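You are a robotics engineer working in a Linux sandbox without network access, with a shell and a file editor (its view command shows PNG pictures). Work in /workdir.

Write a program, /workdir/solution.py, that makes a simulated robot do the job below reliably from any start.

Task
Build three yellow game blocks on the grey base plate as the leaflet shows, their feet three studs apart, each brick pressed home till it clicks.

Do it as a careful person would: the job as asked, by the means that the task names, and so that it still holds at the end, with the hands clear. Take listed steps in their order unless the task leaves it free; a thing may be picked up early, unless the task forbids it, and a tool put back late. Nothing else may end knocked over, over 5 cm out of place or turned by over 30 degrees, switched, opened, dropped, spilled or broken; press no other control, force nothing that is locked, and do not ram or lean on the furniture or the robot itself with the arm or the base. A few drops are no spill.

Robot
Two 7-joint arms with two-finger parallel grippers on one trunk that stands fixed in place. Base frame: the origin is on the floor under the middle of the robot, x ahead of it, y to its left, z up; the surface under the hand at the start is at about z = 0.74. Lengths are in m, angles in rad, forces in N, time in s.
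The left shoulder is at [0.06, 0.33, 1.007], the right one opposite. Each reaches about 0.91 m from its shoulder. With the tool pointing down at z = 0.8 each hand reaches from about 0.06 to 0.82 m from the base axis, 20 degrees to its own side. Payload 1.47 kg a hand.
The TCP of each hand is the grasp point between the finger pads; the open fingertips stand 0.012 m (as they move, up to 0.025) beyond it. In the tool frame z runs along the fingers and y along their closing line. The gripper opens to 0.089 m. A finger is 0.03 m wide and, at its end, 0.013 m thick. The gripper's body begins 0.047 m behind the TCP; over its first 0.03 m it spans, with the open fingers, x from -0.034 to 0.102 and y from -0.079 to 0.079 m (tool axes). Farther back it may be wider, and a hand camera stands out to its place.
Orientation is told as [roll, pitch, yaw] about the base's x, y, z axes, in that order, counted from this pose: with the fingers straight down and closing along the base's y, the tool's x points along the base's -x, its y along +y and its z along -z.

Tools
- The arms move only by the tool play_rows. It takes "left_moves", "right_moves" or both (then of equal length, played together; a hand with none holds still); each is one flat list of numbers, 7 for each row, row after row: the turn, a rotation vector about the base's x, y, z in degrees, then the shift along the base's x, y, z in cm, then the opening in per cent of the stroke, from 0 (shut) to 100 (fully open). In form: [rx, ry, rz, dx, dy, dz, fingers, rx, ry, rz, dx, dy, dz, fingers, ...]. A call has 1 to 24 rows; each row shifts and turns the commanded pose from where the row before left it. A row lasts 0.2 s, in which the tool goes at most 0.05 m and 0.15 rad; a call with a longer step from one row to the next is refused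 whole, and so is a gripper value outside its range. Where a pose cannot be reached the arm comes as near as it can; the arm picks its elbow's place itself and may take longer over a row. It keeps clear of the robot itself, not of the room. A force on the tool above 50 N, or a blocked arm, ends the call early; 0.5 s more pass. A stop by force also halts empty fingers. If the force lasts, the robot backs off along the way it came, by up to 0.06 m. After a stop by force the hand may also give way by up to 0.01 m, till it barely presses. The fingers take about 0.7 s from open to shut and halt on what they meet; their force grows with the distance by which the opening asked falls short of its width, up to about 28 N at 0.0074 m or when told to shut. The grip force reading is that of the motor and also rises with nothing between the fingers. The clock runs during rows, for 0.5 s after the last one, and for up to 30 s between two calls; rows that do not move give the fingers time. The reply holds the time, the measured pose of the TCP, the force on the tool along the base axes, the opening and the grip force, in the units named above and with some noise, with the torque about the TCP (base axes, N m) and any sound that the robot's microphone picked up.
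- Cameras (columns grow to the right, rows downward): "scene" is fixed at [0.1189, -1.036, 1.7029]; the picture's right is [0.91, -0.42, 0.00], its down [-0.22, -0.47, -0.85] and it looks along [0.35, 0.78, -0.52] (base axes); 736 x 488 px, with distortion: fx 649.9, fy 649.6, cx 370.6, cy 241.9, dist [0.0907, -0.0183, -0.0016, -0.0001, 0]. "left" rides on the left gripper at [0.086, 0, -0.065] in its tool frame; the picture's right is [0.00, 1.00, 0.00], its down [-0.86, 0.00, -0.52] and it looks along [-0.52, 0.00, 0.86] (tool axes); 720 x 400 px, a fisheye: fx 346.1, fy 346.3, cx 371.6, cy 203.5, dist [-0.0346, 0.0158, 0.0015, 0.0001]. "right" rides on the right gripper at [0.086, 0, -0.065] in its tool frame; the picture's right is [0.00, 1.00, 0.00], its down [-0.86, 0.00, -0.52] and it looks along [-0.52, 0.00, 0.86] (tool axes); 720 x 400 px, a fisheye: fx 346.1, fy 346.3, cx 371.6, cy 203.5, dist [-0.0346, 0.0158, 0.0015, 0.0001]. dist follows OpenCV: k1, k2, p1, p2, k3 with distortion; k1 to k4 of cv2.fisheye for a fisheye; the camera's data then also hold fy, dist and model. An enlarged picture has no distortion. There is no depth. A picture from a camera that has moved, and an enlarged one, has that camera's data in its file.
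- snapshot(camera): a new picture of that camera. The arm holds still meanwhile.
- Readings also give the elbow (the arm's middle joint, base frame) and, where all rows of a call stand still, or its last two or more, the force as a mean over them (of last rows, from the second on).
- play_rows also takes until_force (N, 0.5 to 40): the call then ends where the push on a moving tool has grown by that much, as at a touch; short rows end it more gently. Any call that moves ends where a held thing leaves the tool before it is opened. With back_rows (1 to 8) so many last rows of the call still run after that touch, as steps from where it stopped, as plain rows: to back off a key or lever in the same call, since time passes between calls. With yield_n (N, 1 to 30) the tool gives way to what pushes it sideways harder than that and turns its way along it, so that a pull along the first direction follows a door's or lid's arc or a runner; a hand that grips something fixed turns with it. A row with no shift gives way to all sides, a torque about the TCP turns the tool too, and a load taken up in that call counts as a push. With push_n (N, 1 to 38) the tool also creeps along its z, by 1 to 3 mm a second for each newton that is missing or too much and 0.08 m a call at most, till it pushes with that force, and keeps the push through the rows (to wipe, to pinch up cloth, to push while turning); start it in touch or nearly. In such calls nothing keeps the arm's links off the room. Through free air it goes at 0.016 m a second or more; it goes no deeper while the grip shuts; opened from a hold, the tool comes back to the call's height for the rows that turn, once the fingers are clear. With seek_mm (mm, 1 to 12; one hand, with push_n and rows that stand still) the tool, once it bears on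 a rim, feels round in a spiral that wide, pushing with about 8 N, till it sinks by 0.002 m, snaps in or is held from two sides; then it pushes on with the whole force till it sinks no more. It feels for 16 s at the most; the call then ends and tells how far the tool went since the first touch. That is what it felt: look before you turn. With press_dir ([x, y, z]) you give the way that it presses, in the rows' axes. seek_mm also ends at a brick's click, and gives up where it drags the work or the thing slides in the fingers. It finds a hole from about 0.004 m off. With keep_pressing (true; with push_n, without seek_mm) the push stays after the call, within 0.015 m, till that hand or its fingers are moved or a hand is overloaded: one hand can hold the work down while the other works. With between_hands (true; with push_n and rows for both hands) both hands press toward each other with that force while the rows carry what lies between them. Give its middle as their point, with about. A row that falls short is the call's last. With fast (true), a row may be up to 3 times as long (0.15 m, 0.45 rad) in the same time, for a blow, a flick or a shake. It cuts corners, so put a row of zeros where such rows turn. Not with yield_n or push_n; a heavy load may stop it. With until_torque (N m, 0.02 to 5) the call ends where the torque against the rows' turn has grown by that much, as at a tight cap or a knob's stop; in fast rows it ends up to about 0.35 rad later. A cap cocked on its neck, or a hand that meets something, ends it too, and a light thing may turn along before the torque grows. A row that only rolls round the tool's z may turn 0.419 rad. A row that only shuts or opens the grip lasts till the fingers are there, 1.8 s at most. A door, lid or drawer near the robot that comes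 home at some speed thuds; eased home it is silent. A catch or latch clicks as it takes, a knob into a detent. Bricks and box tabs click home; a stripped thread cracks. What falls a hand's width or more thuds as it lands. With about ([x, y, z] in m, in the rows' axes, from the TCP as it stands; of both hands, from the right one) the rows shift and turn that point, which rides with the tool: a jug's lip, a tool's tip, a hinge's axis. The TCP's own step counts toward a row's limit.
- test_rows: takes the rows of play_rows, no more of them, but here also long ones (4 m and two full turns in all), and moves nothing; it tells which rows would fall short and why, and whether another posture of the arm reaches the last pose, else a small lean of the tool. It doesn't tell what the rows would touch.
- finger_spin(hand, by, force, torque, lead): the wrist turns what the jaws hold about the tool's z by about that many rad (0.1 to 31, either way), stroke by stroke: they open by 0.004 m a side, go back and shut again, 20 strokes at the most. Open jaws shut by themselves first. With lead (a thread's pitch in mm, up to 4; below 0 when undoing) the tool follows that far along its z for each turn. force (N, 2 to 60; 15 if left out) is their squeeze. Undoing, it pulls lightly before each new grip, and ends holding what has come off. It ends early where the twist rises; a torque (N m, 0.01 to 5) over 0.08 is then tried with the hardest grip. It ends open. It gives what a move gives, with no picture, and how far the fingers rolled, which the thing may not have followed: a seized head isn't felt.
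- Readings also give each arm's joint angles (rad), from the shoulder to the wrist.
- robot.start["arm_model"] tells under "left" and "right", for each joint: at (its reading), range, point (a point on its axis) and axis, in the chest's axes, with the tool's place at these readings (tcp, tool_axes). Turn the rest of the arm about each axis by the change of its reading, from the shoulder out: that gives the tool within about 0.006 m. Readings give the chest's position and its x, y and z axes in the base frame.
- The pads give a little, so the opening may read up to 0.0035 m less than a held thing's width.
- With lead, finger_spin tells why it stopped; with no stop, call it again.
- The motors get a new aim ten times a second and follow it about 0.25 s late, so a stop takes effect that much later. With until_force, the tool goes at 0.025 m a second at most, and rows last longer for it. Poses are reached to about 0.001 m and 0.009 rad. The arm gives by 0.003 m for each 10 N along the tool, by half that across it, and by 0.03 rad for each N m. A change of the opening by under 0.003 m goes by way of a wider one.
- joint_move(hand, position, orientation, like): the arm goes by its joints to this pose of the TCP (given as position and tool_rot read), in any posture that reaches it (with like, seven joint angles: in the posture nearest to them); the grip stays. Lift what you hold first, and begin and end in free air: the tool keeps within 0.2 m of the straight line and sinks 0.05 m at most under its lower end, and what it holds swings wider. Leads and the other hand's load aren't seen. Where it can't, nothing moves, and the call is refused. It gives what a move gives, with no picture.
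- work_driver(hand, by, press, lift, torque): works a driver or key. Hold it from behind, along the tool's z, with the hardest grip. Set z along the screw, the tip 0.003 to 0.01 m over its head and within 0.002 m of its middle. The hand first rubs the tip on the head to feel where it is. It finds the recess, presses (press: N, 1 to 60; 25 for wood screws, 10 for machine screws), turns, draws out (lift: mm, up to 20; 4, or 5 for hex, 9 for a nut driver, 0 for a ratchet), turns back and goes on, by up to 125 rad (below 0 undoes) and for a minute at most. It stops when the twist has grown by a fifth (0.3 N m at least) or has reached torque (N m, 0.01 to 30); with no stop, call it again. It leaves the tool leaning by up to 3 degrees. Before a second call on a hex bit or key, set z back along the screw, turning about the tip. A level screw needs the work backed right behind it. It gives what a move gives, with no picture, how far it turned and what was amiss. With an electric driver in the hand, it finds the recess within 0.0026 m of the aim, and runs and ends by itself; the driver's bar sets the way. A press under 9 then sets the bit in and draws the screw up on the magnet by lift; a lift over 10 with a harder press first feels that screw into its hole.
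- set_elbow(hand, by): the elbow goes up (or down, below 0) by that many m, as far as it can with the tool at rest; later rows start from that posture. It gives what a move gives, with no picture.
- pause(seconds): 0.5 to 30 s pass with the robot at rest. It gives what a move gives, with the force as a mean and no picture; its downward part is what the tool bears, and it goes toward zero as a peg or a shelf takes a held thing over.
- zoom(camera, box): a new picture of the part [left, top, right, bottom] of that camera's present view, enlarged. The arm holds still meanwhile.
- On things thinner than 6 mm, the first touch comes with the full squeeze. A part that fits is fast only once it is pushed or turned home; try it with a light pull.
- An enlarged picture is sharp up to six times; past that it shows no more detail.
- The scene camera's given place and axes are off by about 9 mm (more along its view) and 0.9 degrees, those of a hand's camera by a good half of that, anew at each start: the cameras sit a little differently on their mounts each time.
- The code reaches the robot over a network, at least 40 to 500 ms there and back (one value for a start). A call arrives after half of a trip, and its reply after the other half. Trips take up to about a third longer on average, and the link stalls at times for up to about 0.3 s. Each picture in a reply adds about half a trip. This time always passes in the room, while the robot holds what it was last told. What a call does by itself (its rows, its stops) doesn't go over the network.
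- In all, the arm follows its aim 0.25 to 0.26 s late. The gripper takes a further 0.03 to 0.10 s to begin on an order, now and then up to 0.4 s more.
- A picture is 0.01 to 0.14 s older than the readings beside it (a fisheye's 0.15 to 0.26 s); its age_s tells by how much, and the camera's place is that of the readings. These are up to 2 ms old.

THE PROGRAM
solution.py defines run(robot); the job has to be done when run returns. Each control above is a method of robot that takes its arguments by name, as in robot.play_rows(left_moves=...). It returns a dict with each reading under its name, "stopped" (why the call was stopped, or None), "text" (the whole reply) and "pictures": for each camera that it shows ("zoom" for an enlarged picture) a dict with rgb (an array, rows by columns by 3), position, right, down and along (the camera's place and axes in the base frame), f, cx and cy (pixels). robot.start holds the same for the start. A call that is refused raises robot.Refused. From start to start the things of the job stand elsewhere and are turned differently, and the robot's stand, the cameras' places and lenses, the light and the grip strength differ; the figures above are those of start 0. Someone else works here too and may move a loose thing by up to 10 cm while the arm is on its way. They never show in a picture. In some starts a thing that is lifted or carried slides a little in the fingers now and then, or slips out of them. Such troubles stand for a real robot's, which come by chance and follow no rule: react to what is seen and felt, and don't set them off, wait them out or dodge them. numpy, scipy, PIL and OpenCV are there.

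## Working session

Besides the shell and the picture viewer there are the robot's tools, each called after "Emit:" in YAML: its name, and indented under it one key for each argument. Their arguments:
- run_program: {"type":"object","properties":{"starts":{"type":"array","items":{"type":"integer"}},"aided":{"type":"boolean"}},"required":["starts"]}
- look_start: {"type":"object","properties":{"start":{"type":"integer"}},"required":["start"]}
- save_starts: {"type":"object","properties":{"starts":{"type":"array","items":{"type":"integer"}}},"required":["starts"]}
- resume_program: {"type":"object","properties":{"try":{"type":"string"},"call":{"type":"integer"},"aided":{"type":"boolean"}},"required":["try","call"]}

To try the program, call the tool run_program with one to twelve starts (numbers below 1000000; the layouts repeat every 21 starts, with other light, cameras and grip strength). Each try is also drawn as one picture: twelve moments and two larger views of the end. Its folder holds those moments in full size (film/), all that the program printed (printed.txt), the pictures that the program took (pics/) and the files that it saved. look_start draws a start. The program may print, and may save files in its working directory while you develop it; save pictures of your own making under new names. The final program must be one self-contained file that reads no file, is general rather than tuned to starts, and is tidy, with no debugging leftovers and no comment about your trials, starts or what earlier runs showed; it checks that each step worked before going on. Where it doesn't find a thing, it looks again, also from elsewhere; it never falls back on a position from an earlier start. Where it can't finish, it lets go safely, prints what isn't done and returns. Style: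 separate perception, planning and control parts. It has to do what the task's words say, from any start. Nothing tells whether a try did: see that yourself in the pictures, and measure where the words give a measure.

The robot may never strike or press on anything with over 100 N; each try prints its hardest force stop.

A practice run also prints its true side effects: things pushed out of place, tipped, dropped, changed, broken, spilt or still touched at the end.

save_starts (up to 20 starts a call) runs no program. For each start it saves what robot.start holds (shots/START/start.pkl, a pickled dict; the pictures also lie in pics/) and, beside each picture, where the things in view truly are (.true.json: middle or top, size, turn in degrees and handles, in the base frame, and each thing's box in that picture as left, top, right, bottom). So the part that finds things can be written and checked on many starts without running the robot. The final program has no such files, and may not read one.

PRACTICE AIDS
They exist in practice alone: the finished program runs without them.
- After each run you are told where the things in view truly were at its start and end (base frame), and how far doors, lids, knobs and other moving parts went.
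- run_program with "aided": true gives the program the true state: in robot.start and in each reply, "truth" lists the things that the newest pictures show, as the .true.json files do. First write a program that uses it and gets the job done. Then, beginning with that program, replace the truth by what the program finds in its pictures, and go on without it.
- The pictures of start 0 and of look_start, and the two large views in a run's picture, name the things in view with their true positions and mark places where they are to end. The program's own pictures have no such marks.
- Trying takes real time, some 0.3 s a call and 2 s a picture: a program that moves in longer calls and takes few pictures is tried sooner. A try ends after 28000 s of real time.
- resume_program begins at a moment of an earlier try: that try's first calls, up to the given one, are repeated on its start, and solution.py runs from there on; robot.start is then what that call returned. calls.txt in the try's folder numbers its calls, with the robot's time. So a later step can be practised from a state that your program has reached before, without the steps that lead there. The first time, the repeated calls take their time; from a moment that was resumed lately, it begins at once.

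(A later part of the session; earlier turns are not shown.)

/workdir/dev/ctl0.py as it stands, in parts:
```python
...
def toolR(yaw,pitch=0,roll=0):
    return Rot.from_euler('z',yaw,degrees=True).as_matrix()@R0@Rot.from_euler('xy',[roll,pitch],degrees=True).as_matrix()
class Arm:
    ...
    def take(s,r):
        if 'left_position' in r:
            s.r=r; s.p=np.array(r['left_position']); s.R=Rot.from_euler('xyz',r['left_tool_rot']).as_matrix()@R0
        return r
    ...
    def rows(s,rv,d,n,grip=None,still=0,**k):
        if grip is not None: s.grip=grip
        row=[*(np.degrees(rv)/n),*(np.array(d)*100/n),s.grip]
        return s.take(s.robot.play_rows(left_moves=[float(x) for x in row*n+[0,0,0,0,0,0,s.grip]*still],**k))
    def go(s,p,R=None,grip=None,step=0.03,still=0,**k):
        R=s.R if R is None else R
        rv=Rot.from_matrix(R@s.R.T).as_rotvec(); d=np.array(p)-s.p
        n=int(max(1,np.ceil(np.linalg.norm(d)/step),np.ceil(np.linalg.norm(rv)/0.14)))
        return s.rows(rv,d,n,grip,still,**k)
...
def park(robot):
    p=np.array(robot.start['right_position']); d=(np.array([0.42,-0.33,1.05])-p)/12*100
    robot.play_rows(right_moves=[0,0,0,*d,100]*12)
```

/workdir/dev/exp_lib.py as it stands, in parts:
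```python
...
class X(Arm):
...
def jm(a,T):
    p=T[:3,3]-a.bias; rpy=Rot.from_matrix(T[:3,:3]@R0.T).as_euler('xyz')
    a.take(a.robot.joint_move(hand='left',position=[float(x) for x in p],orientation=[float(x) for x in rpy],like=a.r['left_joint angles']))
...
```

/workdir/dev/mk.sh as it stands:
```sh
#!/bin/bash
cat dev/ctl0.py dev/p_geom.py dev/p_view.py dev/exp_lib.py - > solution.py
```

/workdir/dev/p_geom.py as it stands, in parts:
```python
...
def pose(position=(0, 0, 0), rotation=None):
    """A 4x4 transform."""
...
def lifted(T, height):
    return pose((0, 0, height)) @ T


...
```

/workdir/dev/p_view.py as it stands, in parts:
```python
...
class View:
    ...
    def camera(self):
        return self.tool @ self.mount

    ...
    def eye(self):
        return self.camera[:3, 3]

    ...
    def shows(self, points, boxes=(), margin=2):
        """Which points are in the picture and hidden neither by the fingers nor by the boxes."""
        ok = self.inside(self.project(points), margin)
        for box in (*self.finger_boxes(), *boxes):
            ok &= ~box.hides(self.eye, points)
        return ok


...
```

View /tmp/m.png

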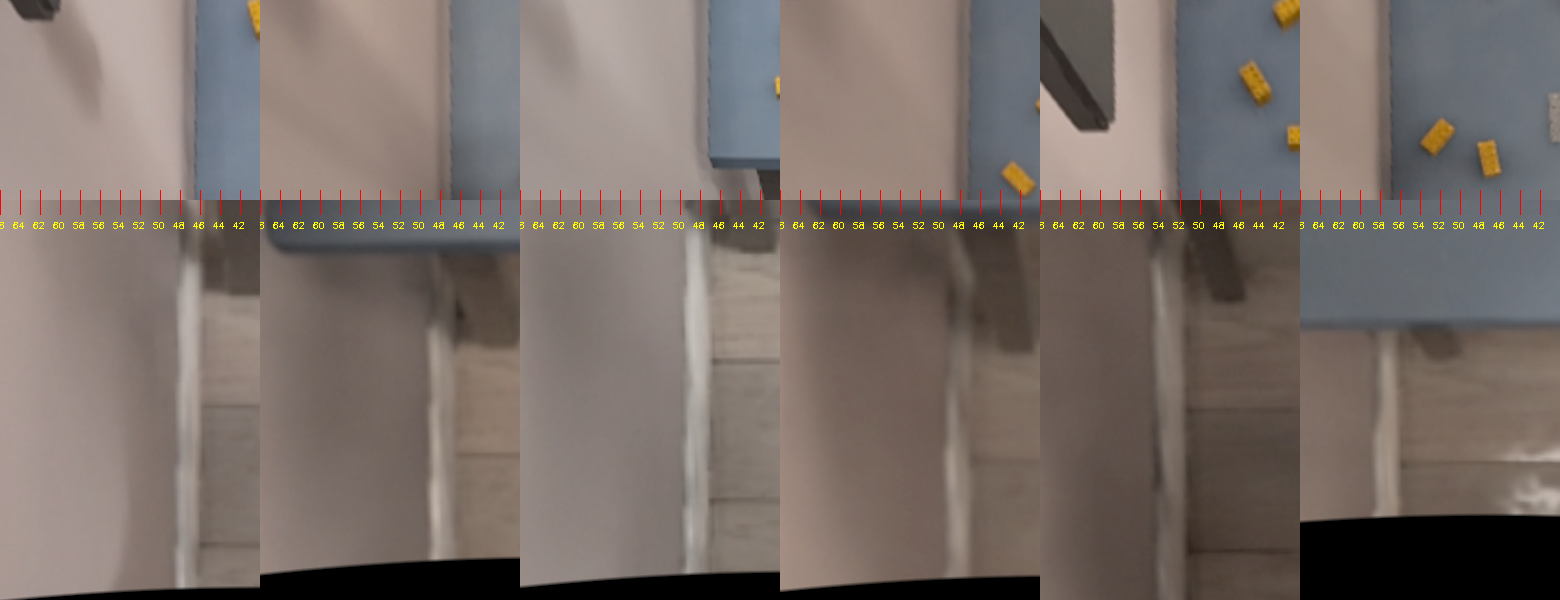

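```bash
cd /workdir && for r in 010 011 012; do echo == $r; cut -c1-170 runs/${r}_start7/printed.txt | head -50; done; ls runs/015_start7 runs/015_start7/pics | head -30; du -sh runs/015_start7; df -h . | tail -1
```

```text
== 010
touch t 28.6 [0.5289, 0.275, 0.772] [0.009, 0.005, -3.102] F [0.4, 0.9, -0.3] T [0.02, 0.01, 0.0] w 0.0316 stopped in row 4 (left hand): the force on the tool changed by 
[-0.09 -1.26 -1.  ][-1.05  0.01 -0.12]
push8 t 31.4 [0.53, 0.2749, 0.7721] [0.005, 0.007, -3.101] F [-1.8, -0.7, 7.2] T [0.09, 0.1, 0.02] w 0.0316 None ['left_still pressing with: 8']
[-1.67, 0.18, 7.49]
2.13 times; it has an f, cx and cy of its own
[-0.08 -0.94 -0.67][-0.98  0.02 -0.  ]
push12 t 34.0 [0.5306, 0.2749, 0.772] [0.007, 0.01, -3.103] F [-2.2, 0.1, 13.1] T [0.09, 0.12, 0.03] w 0.0316 None ['left_still pressing with: 12']
[-2.42, -0.09, 11.93]
2.13 times; it has an f, cx and cy of its own
[-0.06 -1.07 -0.69][-1.09  0.12  0.13]
push15 t 36.6 [0.5307, 0.2749, 0.772] [0.007, 0.01, -3.103] F [-4.4, 0.8, 15.3] T [0.1, 0.12, 0.01] w 0.0316 None ['left_still pressing with: 15']
[-3.94, 0.4, 14.78]
2.13 times; it has an f, cx and cy of its own
[-0.08 -1.14 -0.72][-1.16  0.17  0.11]
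push18 t 39.1 [0.5311, 0.2748, 0.7715] [0.005, 0.014, -3.103] F [-3.3, 0.1, 17.1] T [0.04, 0.08, 0.03] w 0.0316 None ['left_still pressing with: 18']
[-4.27, 0.48, 17.54]
2.13 times; it has an f, cx and cy of its own
[-0.07 -1.2  -0.22][-1.56  0.21  0.08]
push21 t 41.8 [0.5314, 0.2744, 0.7708] [0.003, 0.014, -3.105] F [-6.4, 0.8, 22.5] T [0.08, 0.14, -0.03] w 0.0316 None ['left_still pressing with: 21']
[-5.42, 0.56, 20.5]
2.13 times; it has an f, cx and cy of its own
[-0.1  -1.4   0.39][-1.8   0.26  0.12]
push25 t 44.4 [0.5317, 0.2744, 0.7706] [0.003, 0.014, -3.105] F [-7.7, 1.3, 24.2] T [0.07, 0.23, 0.02] w 0.0316 None ['left_still pressing with: 25']
[-6.98, 0.83, 24.41]
2.13 times; it has an f, cx and cy of its own
[-0.07 -1.48  0.52][-1.55  0.09  0.12]
relax t 46.4 [0.5283, 0.2751, 0.7707] [0.005, 0.007, -3.104] F [-0.3, 0.7, 2.9] T [0.0, -0.01, -0.02] w 0.0316 None []
open t 48.0 [0.5284, 0.2748, 0.7695] [0.005, 0.007, -3.104] F [0.1, -0.8, 0.4] T [-0.03, 0.0, 0.0] w 0.0388 None []
up t 50.0 [0.529, 0.2747, 0.7986] [0.005, 0.007, -3.104] F [-0.3, 0.5, -0.1] T [0.0, 0.0, -0.01] w 0.0388 None []
measured rel [-0.49 -0.9   1.68][ 0.84 -0.46  1.35] [0.79, 0.77, 0.79] P [534.06 332.15 739.79][ 0.07 -0.11 91.13]
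[([0.535, 0.332, 0.742], [0.74, 0.745]), ([0.529, 0.276, 0.751], [0.745, 0.756]), ([0.56, 0.082, 0.752], [0.746, 0.758])]
== 011
plain
[[ 0.2 -0.2 -0.  -0.  -0.6 -0.3  0.1 -0.4 -0.2 -0.7 -0.8 -0.7 -1.3 -2. ]
 [-0.3  0.2 -0.7  0.1  0.1 -0.4 -0.7 -1.1 -0.8 -0.4 -0.1  0.3  0.4 -0.3]
 [-0.2  0.3 -0.5  0.2  1.4  2.   1.6  1.4  1.4  1.2  1.5  1.2  0.4  1.3]
 [-1.4 -6.  -1.7 -1.8 -7.8 -7.  -8.1 -6.  -0.7 -0.3  0.3 -6.4  0.8 -2.9]
 [10.   9.   9.  11.   9.   9.   9.   9.   9.   9.   9.   9.   9.   9. ]
 [ 5.   7.   7.   5.   5.   5.   5.   5.   5.   5.   5.   5.   5.   5. ]
 [ 2.7  3.7  2.2  4.4  2.5  4.6  2.8  2.   2.8  2.3  2.9  3.1  2.8  5.4]]
yield
[[ 0.4  0.6  0.3 -0.2  0.1  0.5  0.3  0.3  0.2  0.2  0.2  0.6  0.5  0.3]
 [ 0.1  0.2 -0.2  0.1  0.4 -0.3 -0.1 -0.1  0.1 -0.1  0.2  0.6  0.2  0.3]
 [-0.2 -0.2  0.5  0.3  0.1  0.2 -0.2  0.4  0.1 -0.2  0.1  0.3 -0.1 -0.5]
 [ 1.8  1.3 -2.2 -5.3 -1.2  0.3 -6.8 -4.4 -7.  -5.5 -2.4 -5.9 -6.5 -2. ]
 [ 9.   9.   9.   9.   9.   9.   9.   8.   8.   9.   9.   9.   9.   8. ]
 [ 5.   7.   7.   7.   7.   7.   7.   7.   7.   5.   7.   7.   7.   7. ]
 [ 2.   2.8  1.7  3.2  3.6  2.8  2.7  1.6  2.3  1.4  0.9  3.9  2.1  1.7]]
yieldslow
[[ 0.1 -0.4  0.2  0.4  0.2 -0.6 -0.1 -0.3 -0.4 -0.9 -0.4 -0.9 -0.9 -0.7]
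 [ 0.3 -0.3 -0.5  0.2  0.1 -0.6 -0.7 -0.5 -0.7 -0.3 -0.3 -0.1 -0.7 -0.4]
 [ 0.   0.6  0.6  0.6 -0.3  0.6  0.3  0.7  0.6  0.9  0.9  0.5  0.5  0.9]
 [-0.3  3.3 -5.4  0.1  2.8  4.3  5.8  2.7 -4.8  1.8 -4.3  0.3  0.3 -2.3]
 [ 8.   9.   9.   9.   9.   9.   9.   8.   8.   8.   8.   9.   9.   9. ]
 [ 7.   7.   7.   7.   7.   7.   7.   7.   5.   5.   5.   7.   5.   7. ]
 [ 3.   1.7  3.1  1.3  1.9  3.9  3.   1.1  4.4  1.4  2.2  5.8  2.   2.1]]
[[ 0.2  0.3  0.2  0.2 -0.1 -0.1 -0.3 -0.3]
 [-0.3 -0.   0.4 -0.1  0.3  0.5  0.2 -0.4]
 [-0.5 -0.4 -0.2  0.1 -0.4  0.6 -0.1 -0.1]
 [-2.9  1.5  5.   4.9 -0.8  1.4 -1.7 -2.2]
 [-2.  -2.  -2.  -2.  -2.  -2.  -2.  -2. ]
 [ 0.   0.   0.   0.   0.   0.   0.   0. ]
 [80.5 81.4 82.2 83.  83.8 84.7 85.5 86.3]]
== 012
try 0 [0.23 0.92 1.7 ][-0.06  0.11 -0.08] [0.0, -0.8, -0.2] H [-0.06 -0.22  0.1 ][-1.07 -0.22  0.09]
    0.2 [0.4, 0.0, 5.6] []
    0.2 [-3.3, 0.1, 9.7] []
    -0.4 [-3.0, 0.3, 12.0] []
  loaded [0.23 1.44 1.7 ][-0.35  0.13 -0.42]
try 1 [0.27 1.7  1.7 ][-0.3   0.07  1.07] [-0.7, 0.9, 1.2] H [-0.05  0.42  0.85][-1.34 -0.22  0.08]
    0.0 [-0.1, 0.1, 5.2] []
    0.0 [-2.9, 0.1, 10.6] []
    0.0 [-4.3, 1.0, 16.0] []
  loaded [0.31 1.64 1.7 ][-0.38  0.1   0.91]
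try 2 [ 0.06 -0.07  1.7 ][-0.02  0.09 -0.09] [0.4, 0.6, 2.5] H [-0.06  0.09  0.61][-1.59 -0.19  0.07]
    -0.1 [-1.0, 0.5, 8.6] []
    -0.1 [-3.6, 0.5, 12.3] []
    0.0 [-4.9, 0.1, 16.4] []
  loaded [0.94 1.62 1.7 ][-0.16  0.18 -0.04]
try 3 [0.84 1.14 1.7 ][-0.32  0.19  0.71] [0.3, 0.6, 2.3] H [-0.1   0.22  0.89][-1.88 -0.11  0.06]
    -0.1 [-2.1, -0.7, 5.7] []
    -0.1 [-3.7, -0.2, 12.2] []
    0.1 [-5.0, 0.0, 15.5] []
  loaded [0.91 1.19 1.7 ][-0.46  0.21  0.83]
try 4 [0.97 1.23 1.7 ][-0.17  0.13  0.56] [-1.2, 0.0, 3.7] H [-0.11 -0.09  0.69][-2.19 -0.02  0.12]
    0.0 [-3.1, 0.3, 8.3] []
    0.0 [-3.4, 0.4, 12.1] []
    -0.3 [-3.8, 0.4, 16.5] []
  loaded [0.97 1.36 1.7 ][-0.2   0.22  0.63]
try 5 [0.29 1.36 1.7 ][-0.53  0.06  0.91] [-0.6, 0.5, 2.4] H [-0.11 -0.01  0.97][-2.54 -0.01  0.36]
    0.0 [-1.7, 0.8, 7.1] []
    -0.2 [-3.3, 0.5, 13.0] []
    -0.2 [-4.1, -0.2, 16.3] []
  loaded [0.46 3.54 1.7 ][-0.4   0.08  1.51]
try 6 [0.51 0.06 1.7 ][-0.05  0.13 -0.17] [-0.9, -1.8, 3.1] H [-0.16 -0.03  1.03][-2.8   0.15  0.16]
    0.0 [-1.7, -0.4, 8.4] []
    0.0 [-4.2, -0.3, 11.5] []
    0.0 [-4.0, 0.9, 15.0] []
  loaded [0.59 0.07 1.7 ][-0.11  0.33 -0.29]
try 7 [-0.07 -0.22  1.7 ][-0.34  0.19 -0.11] [0.2, 1.1, 2.3] H [-0.14 -0.08  1.03][-3.02  0.2  -0.  ]
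    0.0 [-1.5, -0.2, 5.7] []
    0.0 [-3.7, -0.2, 12.7] []
    -0.1 [-3.7, -0.4, 15.8] []
  loaded [0.75 1.42 1.7 ][-0.19  0.29  0.26]
try 8 [-0.04  0.42  1.7 ][0.07 0.1  0.35] [-0.5, -0.4, 2.8] H [-0.15 -0.15  1.08][-3.14  0.22  0.21]
    0.0 [-1.0, 0.0, 7.3] []
    0.0 [-3.1, 0.6, 12.9] []
    -0.2 [-4.4, -0.1, 17.2] []
  loaded [0.88 1.99 1.7 ][0.18 0.06 0.39]
try 9 [0.79 1.03 1.7 ][-0.17  0.19 -0.16] [-0.2, -0.3, 2.5] H [-0.16 -0.4   0.94][-3.41  0.28  0.16]
    0.0 [-2.1, 0.4, 6.2] []
    0.1 [-2.7, 0.3, 12.4] []
    0.1 [-4.9, 0.0, 15.9] []
  loaded [0.76 1.32 1.7 ][-0.23  0.23 -0.19]
runs/015_start7:
calls.txt
film
film.png
log.pkl
pics
printed.txt
solution.py

runs/015_start7/pics:
082_zoom.json
082_zoom.png
085_zoom.json
085_zoom.png
090_zoom.json
090_zoom.png
095_zoom.json
095_zoom.png
098_zoom.json
098_zoom.png
102_zoom.json
102_zoom.png
105_zoom.json
105_zoom.png
108_zoom.json
108_zoom.png
112_zoom.json
112_zoom.png
115_zoom.json
115_zoom.png
150M	runs/015_start7
/dev/vda        252G  1.9G   80G   3% /
```

```bash
cd /workdir && dev/mk.sh <<'EOF'
def run(robot):
    a=X(robot); a.bias=np.zeros(3); park(robot)
    Z=np.zeros(3)
    for p,yaw in (([0.55,0.25,0.85],-200),([0.45,0.15,0.85],-290)):
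        p=np.array(p); a.go(p+[0,0,0.03],toolR(-100)); a.go(p+[0,0,0.03],toolR(yaw)); T=pose(p,toolR(yaw))
        e=lambda: np.round((a.p-p)*1000,1)
        print('C: jm repeated | pause | down 1mm yield')
        for k in range(6):
            jm(a,T); e1=e(); t=a.r['t']; a.take(robot.pause(seconds=0.5)); e2=e(); a.rows(Z,[0,0,-0.001],1,still=1,yield_n=30); print(e1,e2,e(),t,np.round(Rot.from_matrix(a.R@T[:3,:3].T).as_rotvec()*1000))
        print('C2: jm same pose again')
        for k in range(6):
            jm(a,T); print(e(),end=' ')
        print('\nB: corrective yield rows')
        for k in range(3):
            jm(a,lifted(T,0.02)); a.rows(Z,[0,0,-0.019],1,still=1,yield_n=30); s=str(e())
            for j in range(4):
                d=(p-a.p); d[2]=-0.0002; a.rows(Z,d,1,still=1,yield_n=30); s+=str(e())
            a.take(robot.pause(seconds=0.5)); s+=' p'+str(e()); a.rows(Z,[0,0,-0.001],1,still=1,yield_n=30); print(s,' d',e())
        print('D: corrective plain rows')
        for k in range(3):
            jm(a,lifted(T,0.02)); a.rows(Z,[0,0,-0.019],1,still=1); s=str(e())
            for j in range(4):
                d=(p-a.p); d[2]=-0.0002; a.rows(Z,d,1,still=1); s+=str(e())
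            a.take(robot.pause(seconds=0.5)); s+=' p'+str(e()); a.rows(Z,[0,0,-0.001],1,still=1); print(s,' d',e())
EOF
```

```text
(no output)
```

Emit:
run_program:
  starts: [1,2]
  aided: true

```text
start 1: the program ran to its end; ended at 158 s after 149 calls; force stops 0; side effects: none; picture: runs/017_start1/film.png
truly, at the start (base frame, m): grey base plate middle [0.534, 0.307, 0.742], turned 88.0 degrees; yellow two-by-four brick middle [0.565, 0.434, 0.746], turned 155.0 degrees; yellow two-by-four brick middle [0.6, 0.324, 0.746], turned -33.0 degrees; yellow two-by-four brick middle [0.748, 0.443, 0.746], turned -153.0 degrees; yellow two-by-four brick middle [0.745, 0.337, 0.746], turned 20.0 degrees; yellow two-by-four brick middle [0.706, 0.276, 0.746], turned 48.0 degrees; yellow two-by-four brick middle [0.551, 0.184, 0.746], turned 101.0 degrees; yellow two-by-four brick middle [0.693, 0.463, 0.746], turned 129.0 degrees; yellow two-by-four brick middle [0.634, 0.244, 0.746], turned 49.0 degrees; yellow two-by-four brick middle [0.506, 0.442, 0.746], turned 7.0 degrees; yellow two-by-four brick middle [0.513, 0.53, 0.746], turned -169.0 degrees; yellow two-by-four brick middle [0.761, 0.523, 0.746], turned -1.0 degrees; yellow two-by-four brick middle [0.668, 0.394, 0.746], turned -1.0 degrees; yellow two-by-four brick middle [0.45, 0.306, 0.746], turned 56.0 degrees; yellow two-by-four brick middle [0.426, 0.411, 0.746], turned 71.0 degrees; yellow two-by-four brick middle [0.649, 0.313, 0.746], turned 67.0 degrees
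truly, at the end (base frame, m): grey base plate middle [0.534, 0.307, 0.742], turned 88.0 degrees; yellow two-by-four brick middle [0.565, 0.434, 0.746], turned 155.0 degrees; yellow two-by-four brick middle [0.6, 0.324, 0.746], turned -33.0 degrees; yellow two-by-four brick middle [0.748, 0.443, 0.746], turned -153.0 degrees; yellow two-by-four brick middle [0.745, 0.337, 0.746], turned 20.0 degrees; yellow two-by-four brick middle [0.706, 0.276, 0.746], turned 48.0 degrees; yellow two-by-four brick middle [0.551, 0.184, 0.746], turned 101.0 degrees; yellow two-by-four brick middle [0.693, 0.463, 0.746], turned 129.0 degrees; yellow two-by-four brick middle [0.634, 0.244, 0.746], turned 49.0 degrees; yellow two-by-four brick middle [0.506, 0.442, 0.746], turned 7.0 degrees; yellow two-by-four brick middle [0.513, 0.53, 0.746], turned -169.0 degrees; yellow two-by-four brick middle [0.761, 0.523, 0.746], turned -1.0 degrees; yellow two-by-four brick middle [0.668, 0.394, 0.746], turned -1.0 degrees; yellow two-by-four brick middle [0.45, 0.306, 0.746], turned 56.0 degrees; yellow two-by-four brick middle [0.426, 0.411, 0.746], turned 71.0 degrees; yellow two-by-four brick middle [0.649, 0.313, 0.746], turned 67.0 degrees
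3] [0.1 0.1 0.1] [ 0.1  0.2 -0.7] 13.1 [-3. -1.  1.]
[0.1 0.2 0.1] [0.1 0.1 0.2] [ 0.   0.2 -1. ] 16.0 [-3. -1.  1.]
[-0.1  0.2  0.4] [-0.1  0.   0.3] [-0.2  0.1 -0.8] 18.8 [-3. -1.  1.]
[0.2 0.4 0.2] [0.1 0.2 0.3] [ 0.1  0.  -1. ] 21.7 [-3. -1.  1.]
[0.1 0.3 0.3] [0.  0.1 0. ] [ 0.   0.3 -1.2] 24.5 [-3. -1.  1.]
C2: jm same pose again
[ 0.1  0.3 -0.2] [0.1 0.2 0. ] [ 0.2  0.2 -0.1] [ 0.  -0.6  0.1] [-0.2  0.1  0.2] [-0.1  0.1  0.2] 
B: corrective yield rows
[ 0.4 -0.3  1. ][-0.4  0.5  0.7][ 0.4 -0.1  0.9][ 0.3 -0.1  0.9][-1.3  0.   0.1] p[-1.3 -0.1  0. ]  d [-1.1 -0.1 -1. ]
[-0.2 -0.4  0.7][0.6 0.5 0.8][-0.1  0.   0.6][-0.1  0.   0.6][-0.4 -0.2 -0.4] p[-0.3 -0.2 -0.2]  d [-0.2 -0.2 -1.2]
[-0.1 -0.3  1.3][ 0.  -0.3  1.5][0.2 1.4 0.2][-0.1 -0.9  0.2][0.  1.  0.1] p[0.  0.9 0.1]  d [-0.3  0.7 -1.2]
D: corrective plain rows
[-1.2 -1.1  1.2][0.4 0.6 1.1][-0.6 -0.3  0.1][0.9 0.3 0.3][ 0.3 -0.3  0.5] p[ 0.4 -0.3  0.4]  d [-0.7  0.5 -0.8]
[-0.8 -1.3  1.5][-0.3  1.   1.7][0.7 0.5 1.5][-0.2 -0.5  1.7][-0.1 -0.5  0.4] p[ 0.  -0.5  0.5]  d [-0.1  0.9 -0.6]
[-0.3  0.2  1.5][ 0.2 -0.4  1.5][ 0.2 -0.4  1.5][0.3 1.  0.5][ 0.2 -0.4  0.3] p[ 0.1 -0.3  0.3]  d [ 0.  -0.4 -0.7]
C: jm repeated | pause | down 1mm yield
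[-0.8  0.  -0.2] [-0.7  0.  -0.1] [-0.8 -0.3 -1. ] 91.3 [-1. -4.  1.]
[-0.2  0.2  0.5] [-0.4  0.2  0.4] [-0.6  0.2 -0.8] 94.1 [-3. -3.  1.]
[-0.5  0.1  0.2] [-0.5  0.1  0.1] [-0.5  0.2 -1. ] 96.9 [-3. -3.  1.]
[-0.5  0.1  0.2] [-0.6  0.1  0.1] [-0.4  0.1 -0.7] 99.7 [-3. -3.  1.]
[-0.5  0.2  0.1] [-0.5  0.2  0. ] [-0.6  0.3 -0.9] 102.5 [-1. -4.  1.]
[-0.4  0.   0.2] [-0.5  0.   0.1] [-0.7  0.  -0.9] 105.3 [-1. -4.  1.]
C2: jm same pose again
[-0.6  0.   0.1] [-0.6  0.1  0. ] [-0.6  0.1  0. ] [-0.6  0.1  0. ] [-0.6  0.1  0. ] [-0.6  0.1  0. ] 
B: corrective yield rows
[0.  0.2 1. ][0.  0.3 1.1][-0.5 -0.8  1.1][0.6 0.3 0.7][0.5 0.2 0.7] p[0.5 0.2 0.7]  d [-0.3 -0.7 -0.4]
[-0.3  0.   1.4][-0.3  0.1  1.6][-0.5 -0.1  0.5][1.1 0.  0.3][-0.4  0.1  0.5] p[-0.3  0.1  0.5]  d [-0.4  0.  -0.6]
[-0.3  0.1  0.8][-0.3  0.2  0.9][ 0.5 -0.5  1.5][-0.4  0.3 -0.1][-0.3  0.2 -0.1] p[-0.3  0.2 -0.1]  d [ 0.8 -0.4 -0.9]
D: corrective plain rows
[1.2 0.3 1.8][-0.8  0.3  1.3][-0.2 -0.6  1.3][-0.3 -0.6  1.3][0.8 0.4 0.5] p[0.7 0.3 0.5]  d [ 0.6  0.4 -0.6]
[-0.3 -0.4  0.9][ 1.2 -0.4  0.8][-0.4  0.7  0.8][-0.3  0.6  0.8][-0.1 -0.7 -0.2] p[-0.2 -0.7 -0.2]  d [-0.3 -0.8 -1.2]
[0.2 0.4 1. ][ 0.1 -1.1  1.1][-0.2  1.1  0.9][-0.7  0.4  0. ][ 0.1 -0.3  0. ] p[ 0.  -0.2  0. ]  d [ 0.  -0.2  0. ]

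start 2: the program ran to its end; ended at 187 s after 149 calls; force stops 0; side effects: none; picture: runs/017_start2/film.png
truly, at the start (base frame, m): grey base plate middle [0.653, 0.266, 0.742], turned -68.0 degrees; yellow two-by-four brick middle [0.484, 0.436, 0.746], turned -121.0 degrees; yellow two-by-four brick middle [0.585, 0.153, 0.746], turned 177.0 degrees; yellow two-by-four brick middle [0.673, 0.462, 0.746], turned 153.0 degrees; yellow two-by-four brick middle [0.564, 0.199, 0.746], turned -127.0 degrees; yellow two-by-four brick middle [0.541, 0.277, 0.746], turned 38.0 degrees; yellow two-by-four brick middle [0.507, 0.2, 0.746], turned 104.0 degrees; yellow two-by-four brick middle [0.711, 0.105, 0.746], turned 75.0 degrees; yellow two-by-four brick middle [0.789, 0.126, 0.746], turned 135.0 degrees; yellow two-by-four brick middle [0.732, 0.387, 0.746], turned -34.0 degrees; yellow two-by-four brick middle [0.762, 0.253, 0.746], turned -23.0 degrees; yellow two-by-four brick middle [0.63, 0.422, 0.746], turned 99.0 degrees; yellow two-by-four brick middle [0.776, 0.448, 0.746], turned -102.0 degrees; yellow two-by-four brick middle [0.565, 0.458, 0.746], turned -27.0 degrees; yellow two-by-four brick middle [0.581, 0.389, 0.746], turned -116.0 degrees; yellow two-by-four brick middle [0.52, 0.149, 0.746], turned 176.0 degrees
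truly, at the end (base frame, m): grey base plate middle [0.653, 0.266, 0.742], turned -68.0 degrees; yellow two-by-four brick middle [0.484, 0.436, 0.746], turned -121.0 degrees; yellow two-by-four brick middle [0.585, 0.153, 0.746], turned 177.0 degrees; yellow two-by-four brick middle [0.673, 0.462, 0.746], turned 153.0 degrees; yellow two-by-four brick middle [0.564, 0.199, 0.746], turned -127.0 degrees; yellow two-by-four brick middle [0.541, 0.277, 0.746], turned 38.0 degrees; yellow two-by-four brick middle [0.507, 0.2, 0.746], turned 104.0 degrees; yellow two-by-four brick middle [0.711, 0.105, 0.746], turned 75.0 degrees; yellow two-by-four brick middle [0.789, 0.126, 0.746], turned 135.0 degrees; yellow two-by-four brick middle [0.732, 0.387, 0.746], turned -34.0 degrees; yellow two-by-four brick middle [0.762, 0.253, 0.746], turned -23.0 degrees; yellow two-by-four brick middle [0.63, 0.422, 0.746], turned 99.0 degrees; yellow two-by-four brick middle [0.776, 0.448, 0.746], turned -102.0 degrees; yellow two-by-four brick middle [0.565, 0.458, 0.746], turned -27.0 degrees; yellow two-by-four brick middle [0.581, 0.389, 0.746], turned -116.0 degrees; yellow two-by-four brick middle [0.52, 0.149, 0.746], turned 176.0 degrees
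.1 -1. ] 14.7 [-1. -2.  0.]
[ 0.2 -0.1  0.2] [ 0.2 -0.1  0.1] [ 0.1  0.1 -1.1] 18.1 [-1. -2.  0.]
[-0.2  0.1  0.1] [-0.2  0.1  0. ] [ 0.   0.  -1.4] 21.6 [-1. -2. -2.]
[-0.1  0.2  0.1] [-0.1  0.2  0. ] [-0.2  0.1 -1.5] 25.1 [-1. -2.  0.]
[ 0.   0.2 -0.3] [ 0.   0.1 -0.4] [-0.1 -0.1 -1.4] 28.5 [-1. -2.  0.]
C2: jm same pose again
[ 0.   0.  -0.2] [ 0.   0.  -0.3] [ 0.   0.  -0.3] [ 0.   0.  -0.3] [ 0.   0.  -0.3] [ 0.   0.  -0.3] 
B: corrective yield rows
[-0.3  0.1  1.1][-0.1  0.2  1.3][ 1.  -0.1  1.1][-0.2  0.2  0.9][-0.7 -0.8 -0.1] p[-0.7 -0.8  0. ]  d [-0.5 -0.7 -1. ]
[-0.2  0.3  1. ][-0.1  0.4  1.2][ 0.3 -0.9  0.4][-0.1  0.6  0.5][0.3 0.1 0.4] p[ 0.1 -0.3  0.5]  d [-0.2 -0.1 -0.8]
[ 0.1 -0.1  0.9][ 0.3 -0.1  1.2][-0.2 -0.2  0.1][-0.1 -0.2  0.2][0.1 0.8 0.1] p[0.  0.7 0.1]  d [ 0.3  0.8 -0.9]
D: corrective plain rows
[ 0.8 -0.3  1.4][-0.4  0.3  1.5][-0.4 -0.1  0.4][-0.4  0.   0.6][ 0.6 -0.3  0.3] p[ 0.5 -0.3  0.3]  d [ 0.5 -0.3  0.3]
[ 0.  -0.6  1.6][ 0.1 -0.4  1.8][-0.7  0.9  1.5][0.4 0.4 0.6][ 0.  -0.4  0.9] p[ 0.1 -0.3  0.9]  d [ 0.2 -0.5 -0.6]
[-0.8 -0.3  1.3][0.6 0.3 1.5][0.2 0.4 1.1][-0.5 -1.   0.9][0.5 1.6 1. ] p[0.4 1.4 1. ]  d [ 0.2  0.3 -0.4]
C: jm repeated | pause | down 1mm yield
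[-0.2  0.   0. ] [0.  0.  0.4] [ 0.   0.1 -0.6] 105.8 [ 2. -3. -2.]
[ 0.  -0.1  0.4] [ 0.  -0.1  0.4] [-0.1  0.2 -0.7] 109.2 [ 2. -3. -2.]
[-0.1  0.1 -0.6] [-0.1  0.1 -0.6] [-0.1  0.1 -0.6] 112.6 [ 2. -3. -2.]
[-0.1  0.1 -0.6] [-0.1  0.1 -0.6] [-0.1  0.1 -0.6] 116.0 [ 2. -3. -2.]
[-0.1  0.1 -0.6] [-0.1  0.1 -0.6] [-0.1  0.1 -0.6] 119.4 [ 2. -3. -2.]
[-0.1  0.1 -0.6] [-0.1  0.1 -0.6] [-0.1  0.1 -0.6] 122.7 [ 2. -3. -2.]
C2: jm same pose again
[-0.1  0.1 -0.6] [-0.1  0.1 -0.6] [-0.1  0.1 -0.6] [-0.1  0.1 -0.6] [-0.1  0.1 -0.6] [-0.1  0.1 -0.6] 
B: corrective yield rows
[ 0.2 -0.5  1.2][-0.6  0.9  1.2][ 0.1 -0.4  0.1][ 0.  -0.4  0.2][0.7 0.4 0.4] p[0.7 0.4 0.4]  d [ 0.4  0.4 -0.9]
[ 0.2 -0.1  1.2][ 0.1 -0.1  1.3][ 0.  -0.3  0.1][ 0.  -0.4  0.2][-0.4  1.2  0.3] p[-0.4  1.2  0.3]  d [-0.6  1.1 -0.8]
[-0.1  0.2  1. ][-0.2  0.2  1.1][ 0.8 -0.3  1. ][-0.1  0.2  1.1][-0.3 -0.1 -0.1] p[-0.3 -0.1  0. ]  d [-0.4  0.  -1. ]
D: corrective plain rows
[ 0.  -0.4  1.4][ 0.  -0.4  1.5][-0.9  1.1  0.4][ 0.9 -0.8  0.5][ 0.  -0.4 -0.3] p[-0.2 -0.4 -0.6]  d [-0.2 -0.4 -0.6]
[-0.8 -0.5  0.6][0.5 0.2 0.7][0.4 0.1 0.7][-0.5  0.7  0.8][ 0.8 -0.8  0.9] p[ 0.8 -0.8  0.9]  d [ 0.7 -0.9 -0.2]
[-0.5 -0.8  1.1][0.6 0.2 0.8][0.5 0.2 0.7][-1.  -0.3  1. ][0.4 0.9 0. ] p[0.3 0.7 0.1]  d [0.3 0.7 0.1]
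```

```bash
cd /workdir; cat runs/017_start1/printed.txt; ls -la --time-style=full-iso runs/017_start1/printed.txt runs/018_start2/printed.txt
```

```text
C: jm repeated | pause | down 1mm yield
[-0.3  0.   0.4] [0.  0.2 0.3] [ 0.4  0.  -0.8] 10.3 [-3. -3.  1.]
[0.2 0.1 0.3] [0.1 0.1 0.1] [ 0.1  0.2 -0.7] 13.1 [-3. -1.  1.]
[0.1 0.2 0.1] [0.1 0.1 0.2] [ 0.   0.2 -1. ] 16.0 [-3. -1.  1.]
[-0.1  0.2  0.4] [-0.1  0.   0.3] [-0.2  0.1 -0.8] 18.8 [-3. -1.  1.]
[0.2 0.4 0.2] [0.1 0.2 0.3] [ 0.1  0.  -1. ] 21.7 [-3. -1.  1.]
[0.1 0.3 0.3] [0.  0.1 0. ] [ 0.   0.3 -1.2] 24.5 [-3. -1.  1.]
C2: jm same pose again
[ 0.1  0.3 -0.2] [0.1 0.2 0. ] [ 0.2  0.2 -0.1] [ 0.  -0.6  0.1] [-0.2  0.1  0.2] [-0.1  0.1  0.2] 
B: corrective yield rows
[ 0.4 -0.3  1. ][-0.4  0.5  0.7][ 0.4 -0.1  0.9][ 0.3 -0.1  0.9][-1.3  0.   0.1] p[-1.3 -0.1  0. ]  d [-1.1 -0.1 -1. ]
[-0.2 -0.4  0.7][0.6 0.5 0.8][-0.1  0.   0.6][-0.1  0.   0.6][-0.4 -0.2 -0.4] p[-0.3 -0.2 -0.2]  d [-0.2 -0.2 -1.2]
[-0.1 -0.3  1.3][ 0.  -0.3  1.5][0.2 1.4 0.2][-0.1 -0.9  0.2][0.  1.  0.1] p[0.  0.9 0.1]  d [-0.3  0.7 -1.2]
D: corrective plain rows
[-1.2 -1.1  1.2][0.4 0.6 1.1][-0.6 -0.3  0.1][0.9 0.3 0.3][ 0.3 -0.3  0.5] p[ 0.4 -0.3  0.4]  d [-0.7  0.5 -0.8]
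[-0.8 -1.3  1.5][-0.3  1.   1.7][0.7 0.5 1.5][-0.2 -0.5  1.7][-0.1 -0.5  0.4] p[ 0.  -0.5  0.5]  d [-0.1  0.9 -0.6]
[-0.3  0.2  1.5][ 0.2 -0.4  1.5][ 0.2 -0.4  1.5][0.3 1.  0.5][ 0.2 -0.4  0.3] p[ 0.1 -0.3  0.3]  d [ 0.  -0.4 -0.7]
C: jm repeated | pause | down 1mm yield
[-0.8  0.  -0.2] [-0.7  0.  -0.1] [-0.8 -0.3 -1. ] 91.3 [-1. -4.  1.]
[-0.2  0.2  0.5] [-0.4  0.2  0.4] [-0.6  0.2 -0.8] 94.1 [-3. -3.  1.]
[-0.5  0.1  0.2] [-0.5  0.1  0.1] [-0.5  0.2 -1. ] 96.9 [-3. -3.  1.]
[-0.5  0.1  0.2] [-0.6  0.1  0.1] [-0.4  0.1 -0.7] 99.7 [-3. -3.  1.]
[-0.5  0.2  0.1] [-0.5  0.2  0. ] [-0.6  0.3 -0.9] 102.5 [-1. -4.  1.]
[-0.4  0.   0.2] [-0.5  0.   0.1] [-0.7  0.  -0.9] 105.3 [-1. -4.  1.]
C2: jm same pose again
[-0.6  0.   0.1] [-0.6  0.1  0. ] [-0.6  0.1  0. ] [-0.6  0.1  0. ] [-0.6  0.1  0. ] [-0.6  0.1  0. ] 
B: corrective yield rows
[0.  0.2 1. ][0.  0.3 1.1][-0.5 -0.8  1.1][0.6 0.3 0.7][0.5 0.2 0.7] p[0.5 0.2 0.7]  d [-0.3 -0.7 -0.4]
[-0.3  0.   1.4][-0.3  0.1  1.6][-0.5 -0.1  0.5][1.1 0.  0.3][-0.4  0.1  0.5] p[-0.3  0.1  0.5]  d [-0.4  0.  -0.6]
[-0.3  0.1  0.8][-0.3  0.2  0.9][ 0.5 -0.5  1.5][-0.4  0.3 -0.1][-0.3  0.2 -0.1] p[-0.3  0.2 -0.1]  d [ 0.8 -0.4 -0.9]
D: corrective plain rows
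[1.2 0.3 1.8][-0.8  0.3  1.3][-0.2 -0.6  1.3][-0.3 -0.6  1.3][0.8 0.4 0.5] p[0.7 0.3 0.5]  d [ 0.6  0.4 -0.6]
[-0.3 -0.4  0.9][ 1.2 -0.4  0.8][-0.4  0.7  0.8][-0.3  0.6  0.8][-0.1 -0.7 -0.2] p[-0.2 -0.7 -0.2]  d [-0.3 -0.8 -1.2]
[0.2 0.4 1. ][ 0.1 -1.1  1.1][-0.2  1.1  0.9][-0.7  0.4  0. ][ 0.1 -0.3  0. ] p[ 0.  -0.2  0. ]  d [ 0.  -0.2  0. ]
-rw-r--r-- 1 agent agent 2618 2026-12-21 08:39:48.840031794 +0000 runs/017_start1/printed.txtls: cannot access 'runs/018_start2/printed.txt': No such file or directory
```

```bash
cd /workdir
cat > dev/f1_geom.py <<'EOF'
"""Build three game blocks from yellow 2x4 bricks on the grey base plate, as the leaflet shows.

The left arm does the work, guided by its hand camera.  The file has five parts: geometry,
perception, planning, control and the job itself.  Lengths are in m and angles in rad.
"""
import itertools
from dataclasses import dataclass

import cv2
import numpy as np
from scipy.spatial.transform import Rotation

# ============================================================================================
# Geometry
# ============================================================================================

PITCH = 0.008
STUD_RADIUS = 0.00234
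STUD_HEIGHT = 0.0017
BRICK = np.array([0.0318, 0.0158, 0.0096])
PLATE = np.array([0.1598, 0.0478, 0.0032])
NOMINAL_TABLE_Z = 0.74

TOOL_DOWN = np.diag([-1.0, 1.0, -1.0])
UP = np.array([0.0, 0.0, 1.0])


def pose(position=(0, 0, 0), rotation=None):
    """A 4x4 transform."""
    T = np.eye(4)
    T[:3, 3] = position
    if rotation is not None:
        T[:3, :3] = rotation
    return T


def turn(rotvec):
    return cv2.Rodrigues(np.asarray(rotvec, float))[0]


def rotvec_of(R):
    return Rotation.from_matrix(R[:3, :3]).as_rotvec()


def flat_pose(x, y, z, yaw):
    return pose((x, y, z), turn([0, 0, yaw]))


def small_pose(v):
    """The transform of a shift v[:3] and a rotation vector v[3:]."""
    return pose(v[:3], turn(v[3:]))


def tool_pose(position, yaw, lean=0.0):
    """A tool pose with a level closing line.  A lean above zero swings the camera up."""
    return pose(position, turn([0, 0, yaw]) @ TOOL_DOWN @ turn([0, lean, 0]))


def inverse(T):
    return pose(-T[:3, :3].T @ T[:3, 3], T[:3, :3].T)


def apply(T, points):
    return np.asarray(points) @ T[:3, :3].T + T[:3, 3]


def yaw_of(T):
    """The turn about the vertical, read from the y axis; it suits parts and the tool alike."""
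    return np.arctan2(-T[0, 1], T[1, 1])


def wrap(angle, period=2 * np.pi):
    return (angle + period / 2) % period - period / 2


def lifted(T, height):
    return pose((0, 0, height)) @ T


def apart(A, B):
    return np.linalg.norm(A[:3, 3] - B[:3, 3])


class Box:
    """A cuboid given by two opposite corners in a frame."""

    SIGNS = np.array(list(itertools.product((-1, 1), repeat=3)))

    def __init__(self, low, high, frame=None):
        low, high = np.asarray(low, float), np.asarray(high, float)
        self.half = np.abs(high - low) / 2
        self.frame = (np.eye(4) if frame is None else frame) @ pose((low + high) / 2)

    @property
    def centre(self):
        return self.frame[:3, 3]

    def moved(self, T, grow=0.0):
        return Box(-self.half - grow, self.half + grow, T @ self.frame)

    def corners(self):
        return apply(self.frame, self.SIGNS * self.half)

    def skin(self, spacing):
        """Points all over the surface."""
        axes = [np.linspace(-1, 1, int(np.ceil(2 * h / spacing)) + 1) for h in self.half]
        grid = np.stack(np.meshgrid(*axes), axis=-1).reshape(-1, 3)
        return apply(self.frame, grid[np.abs(grid).max(axis=1) == 1] * self.half)

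    def distance(self, points):
        """Signed distance of points from the surface."""
        q = np.abs(apply(inverse(self.frame), points)) - self.half
        return np.linalg.norm(np.maximum(q, 0), axis=-1) + np.minimum(q.max(axis=-1), 0)

    def hides(self, eye, points):
        """Which points lie behind the box as seen from eye."""
        back = inverse(self.frame)
        origin = apply(back, eye)
        ray = apply(back, points) - origin
        ray = np.where(np.abs(ray) < 1e-9, 1e-9, ray)
        a, b = (-self.half - origin) / ray, (self.half - origin) / ray
        enter, leave = np.minimum(a, b).max(axis=-1), np.maximum(a, b).min(axis=-1)
        return (enter < leave) & (enter < 1) & (leave > 0)


class Shape:
    """A studded part, origin in the middle of its underside, with points on its edges.

    Each point has the edge's tangent, the normals of the two faces that meet there, and a kind.
    """

    EDGE, FOOT, STUD = range(3)

    def __init__(self, size, columns, rows, spacing, per_stud):
        self.size = size
        parts = []
        centre, half = UP * size[2] / 2, size / 2
        for axis in range(3):
            i, j = (axis + 1) % 3, (axis + 2) % 3
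            count = max(1, int(size[axis] / spacing))
            for si, sj in itertools.product((-1, 1), repeat=2):
                tangent, n1, n2 = np.eye(3)[axis], si * np.eye(3)[i], sj * np.eye(3)[j]
                kind = self.FOOT if (n1 + n2)[2] < 0 else self.EDGE
                for s in ((np.arange(count) + 0.5) / count - 0.5) * (size[axis] - 0.001):
                    parts.append((centre + (n1 + n2) * half + s * tangent, tangent, n1, n2, kind))
        for c, r, k in itertools.product(range(columns), range(rows), range(per_stud)):
            stud = np.array([(c - (columns - 1) / 2) * PITCH, (r - (rows - 1) / 2) * PITCH, size[2] + STUD_HEIGHT])
            out = turn(UP * (k + 0.5) * 2 * np.pi / per_stud)[:, 0]
            parts.append((stud + STUD_RADIUS * out, np.cross(UP, out), UP, UP, self.STUD))
        self.points, self.tangents, self.normal1, self.normal2, self.kinds = map(np.array, zip(*parts))

    def box(self, T, grow=0.0, studs=False):
        x, y, z = self.size
        return Box((-x / 2 - grow, -y / 2 - grow, -grow),
                   (x / 2 + grow, y / 2 + grow, z + grow + studs * STUD_HEIGHT), T)


BRICK_SHAPE = Shape(BRICK, 4, 2, 0.001, 20)
PLATE_SHAPE = Shape(PLATE, 20, 6, 0.002, 12)

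STROKE = 0.089
PAD_HALF_WIDTH = 0.016
CAMERA_BOX = Box((0.072, -0.015, -0.064), (0.113, 0.015, -0.101))
BODY_BOXES = [Box((-0.030, -0.054, -0.047), (0.030, 0.054, -0.090)),
              Box((-0.039, -0.056, -0.090), (0.039, 0.056, -0.186)),
              Box((-0.008, -0.088, -0.044), (0.008, 0.088, -0.090)),
              Box((-0.059, -0.019, -0.082), (-0.030, 0.019, -0.121)),
              CAMERA_BOX]


def fingertip_reach(width):
    """How far the fingertips stand beyond the TCP at an opening; they swing on links."""
    return 0.055 * np.sqrt(1 - ((width - 0.018) / 0.11) ** 2) - 0.030


def finger_boxes(width):
    """Pads, fingers and their links in the tool frame."""
    gap, tip = width / 2, fingertip_reach(width)
    tiers = ((0.0065, tip, tip - 0.010), (0.0135, tip - 0.010, tip - 0.040), (0.034, tip - 0.040, -0.05))
    return [Box((-PAD_HALF_WIDTH, side * gap, low), (PAD_HALF_WIDTH, side * (gap + thick), high))
            for thick, low, high in tiers for side in (-1, 1)]


def leaflet_slots():
    """The places of the 15 bricks on the plate, in the order of the leaflet's steps.

    A block is a foot of two bricks side by side and a tower of three over the foot's seam.
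    The middle block stands across the plate, the outer two along it.
    """
    blocks = [flat_pose(-7 * PITCH, 0, PLATE[2], 0), flat_pose(0, 0, PLATE[2], np.pi / 2),
              flat_pose(7 * PITCH, 0, PLATE[2], 0)]
    steps = [(0, PITCH, 0), (0, -PITCH, 0), *((0, 0, layer * BRICK[2]) for layer in (1, 2, 3))]
    return [block @ pose(step) for step in steps for block in blocks]
EOF
python3 - <<'EOF'
exec(open('/workdir/dev/f1_geom.py').read())
np.set_printoptions(precision=3,suppress=True)
T=tool_pose((0,0,0),-np.pi,0.5); print(T, yaw_of(T), apply(T,CAMERA_BOX.centre))
print([s[:3,3]*1000 for s in leaflet_slots()][:6])
EOF
```

```text
[[ 0.878  0.     0.479  0.   ]
 [ 0.    -1.     0.     0.   ]
 [ 0.479  0.    -0.878  0.   ]
 [ 0.     0.     0.     1.   ]] -3.141592653589793 [0.042 0.    0.117]
[array([-56. ,   8. ,   3.2]), array([-8. ,  0. ,  3.2]), array([56. ,  8. ,  3.2]), array([-56. ,  -8. ,   3.2]), array([ 8. , -0. ,  3.2]), array([56. , -8. ,  3.2])]
```

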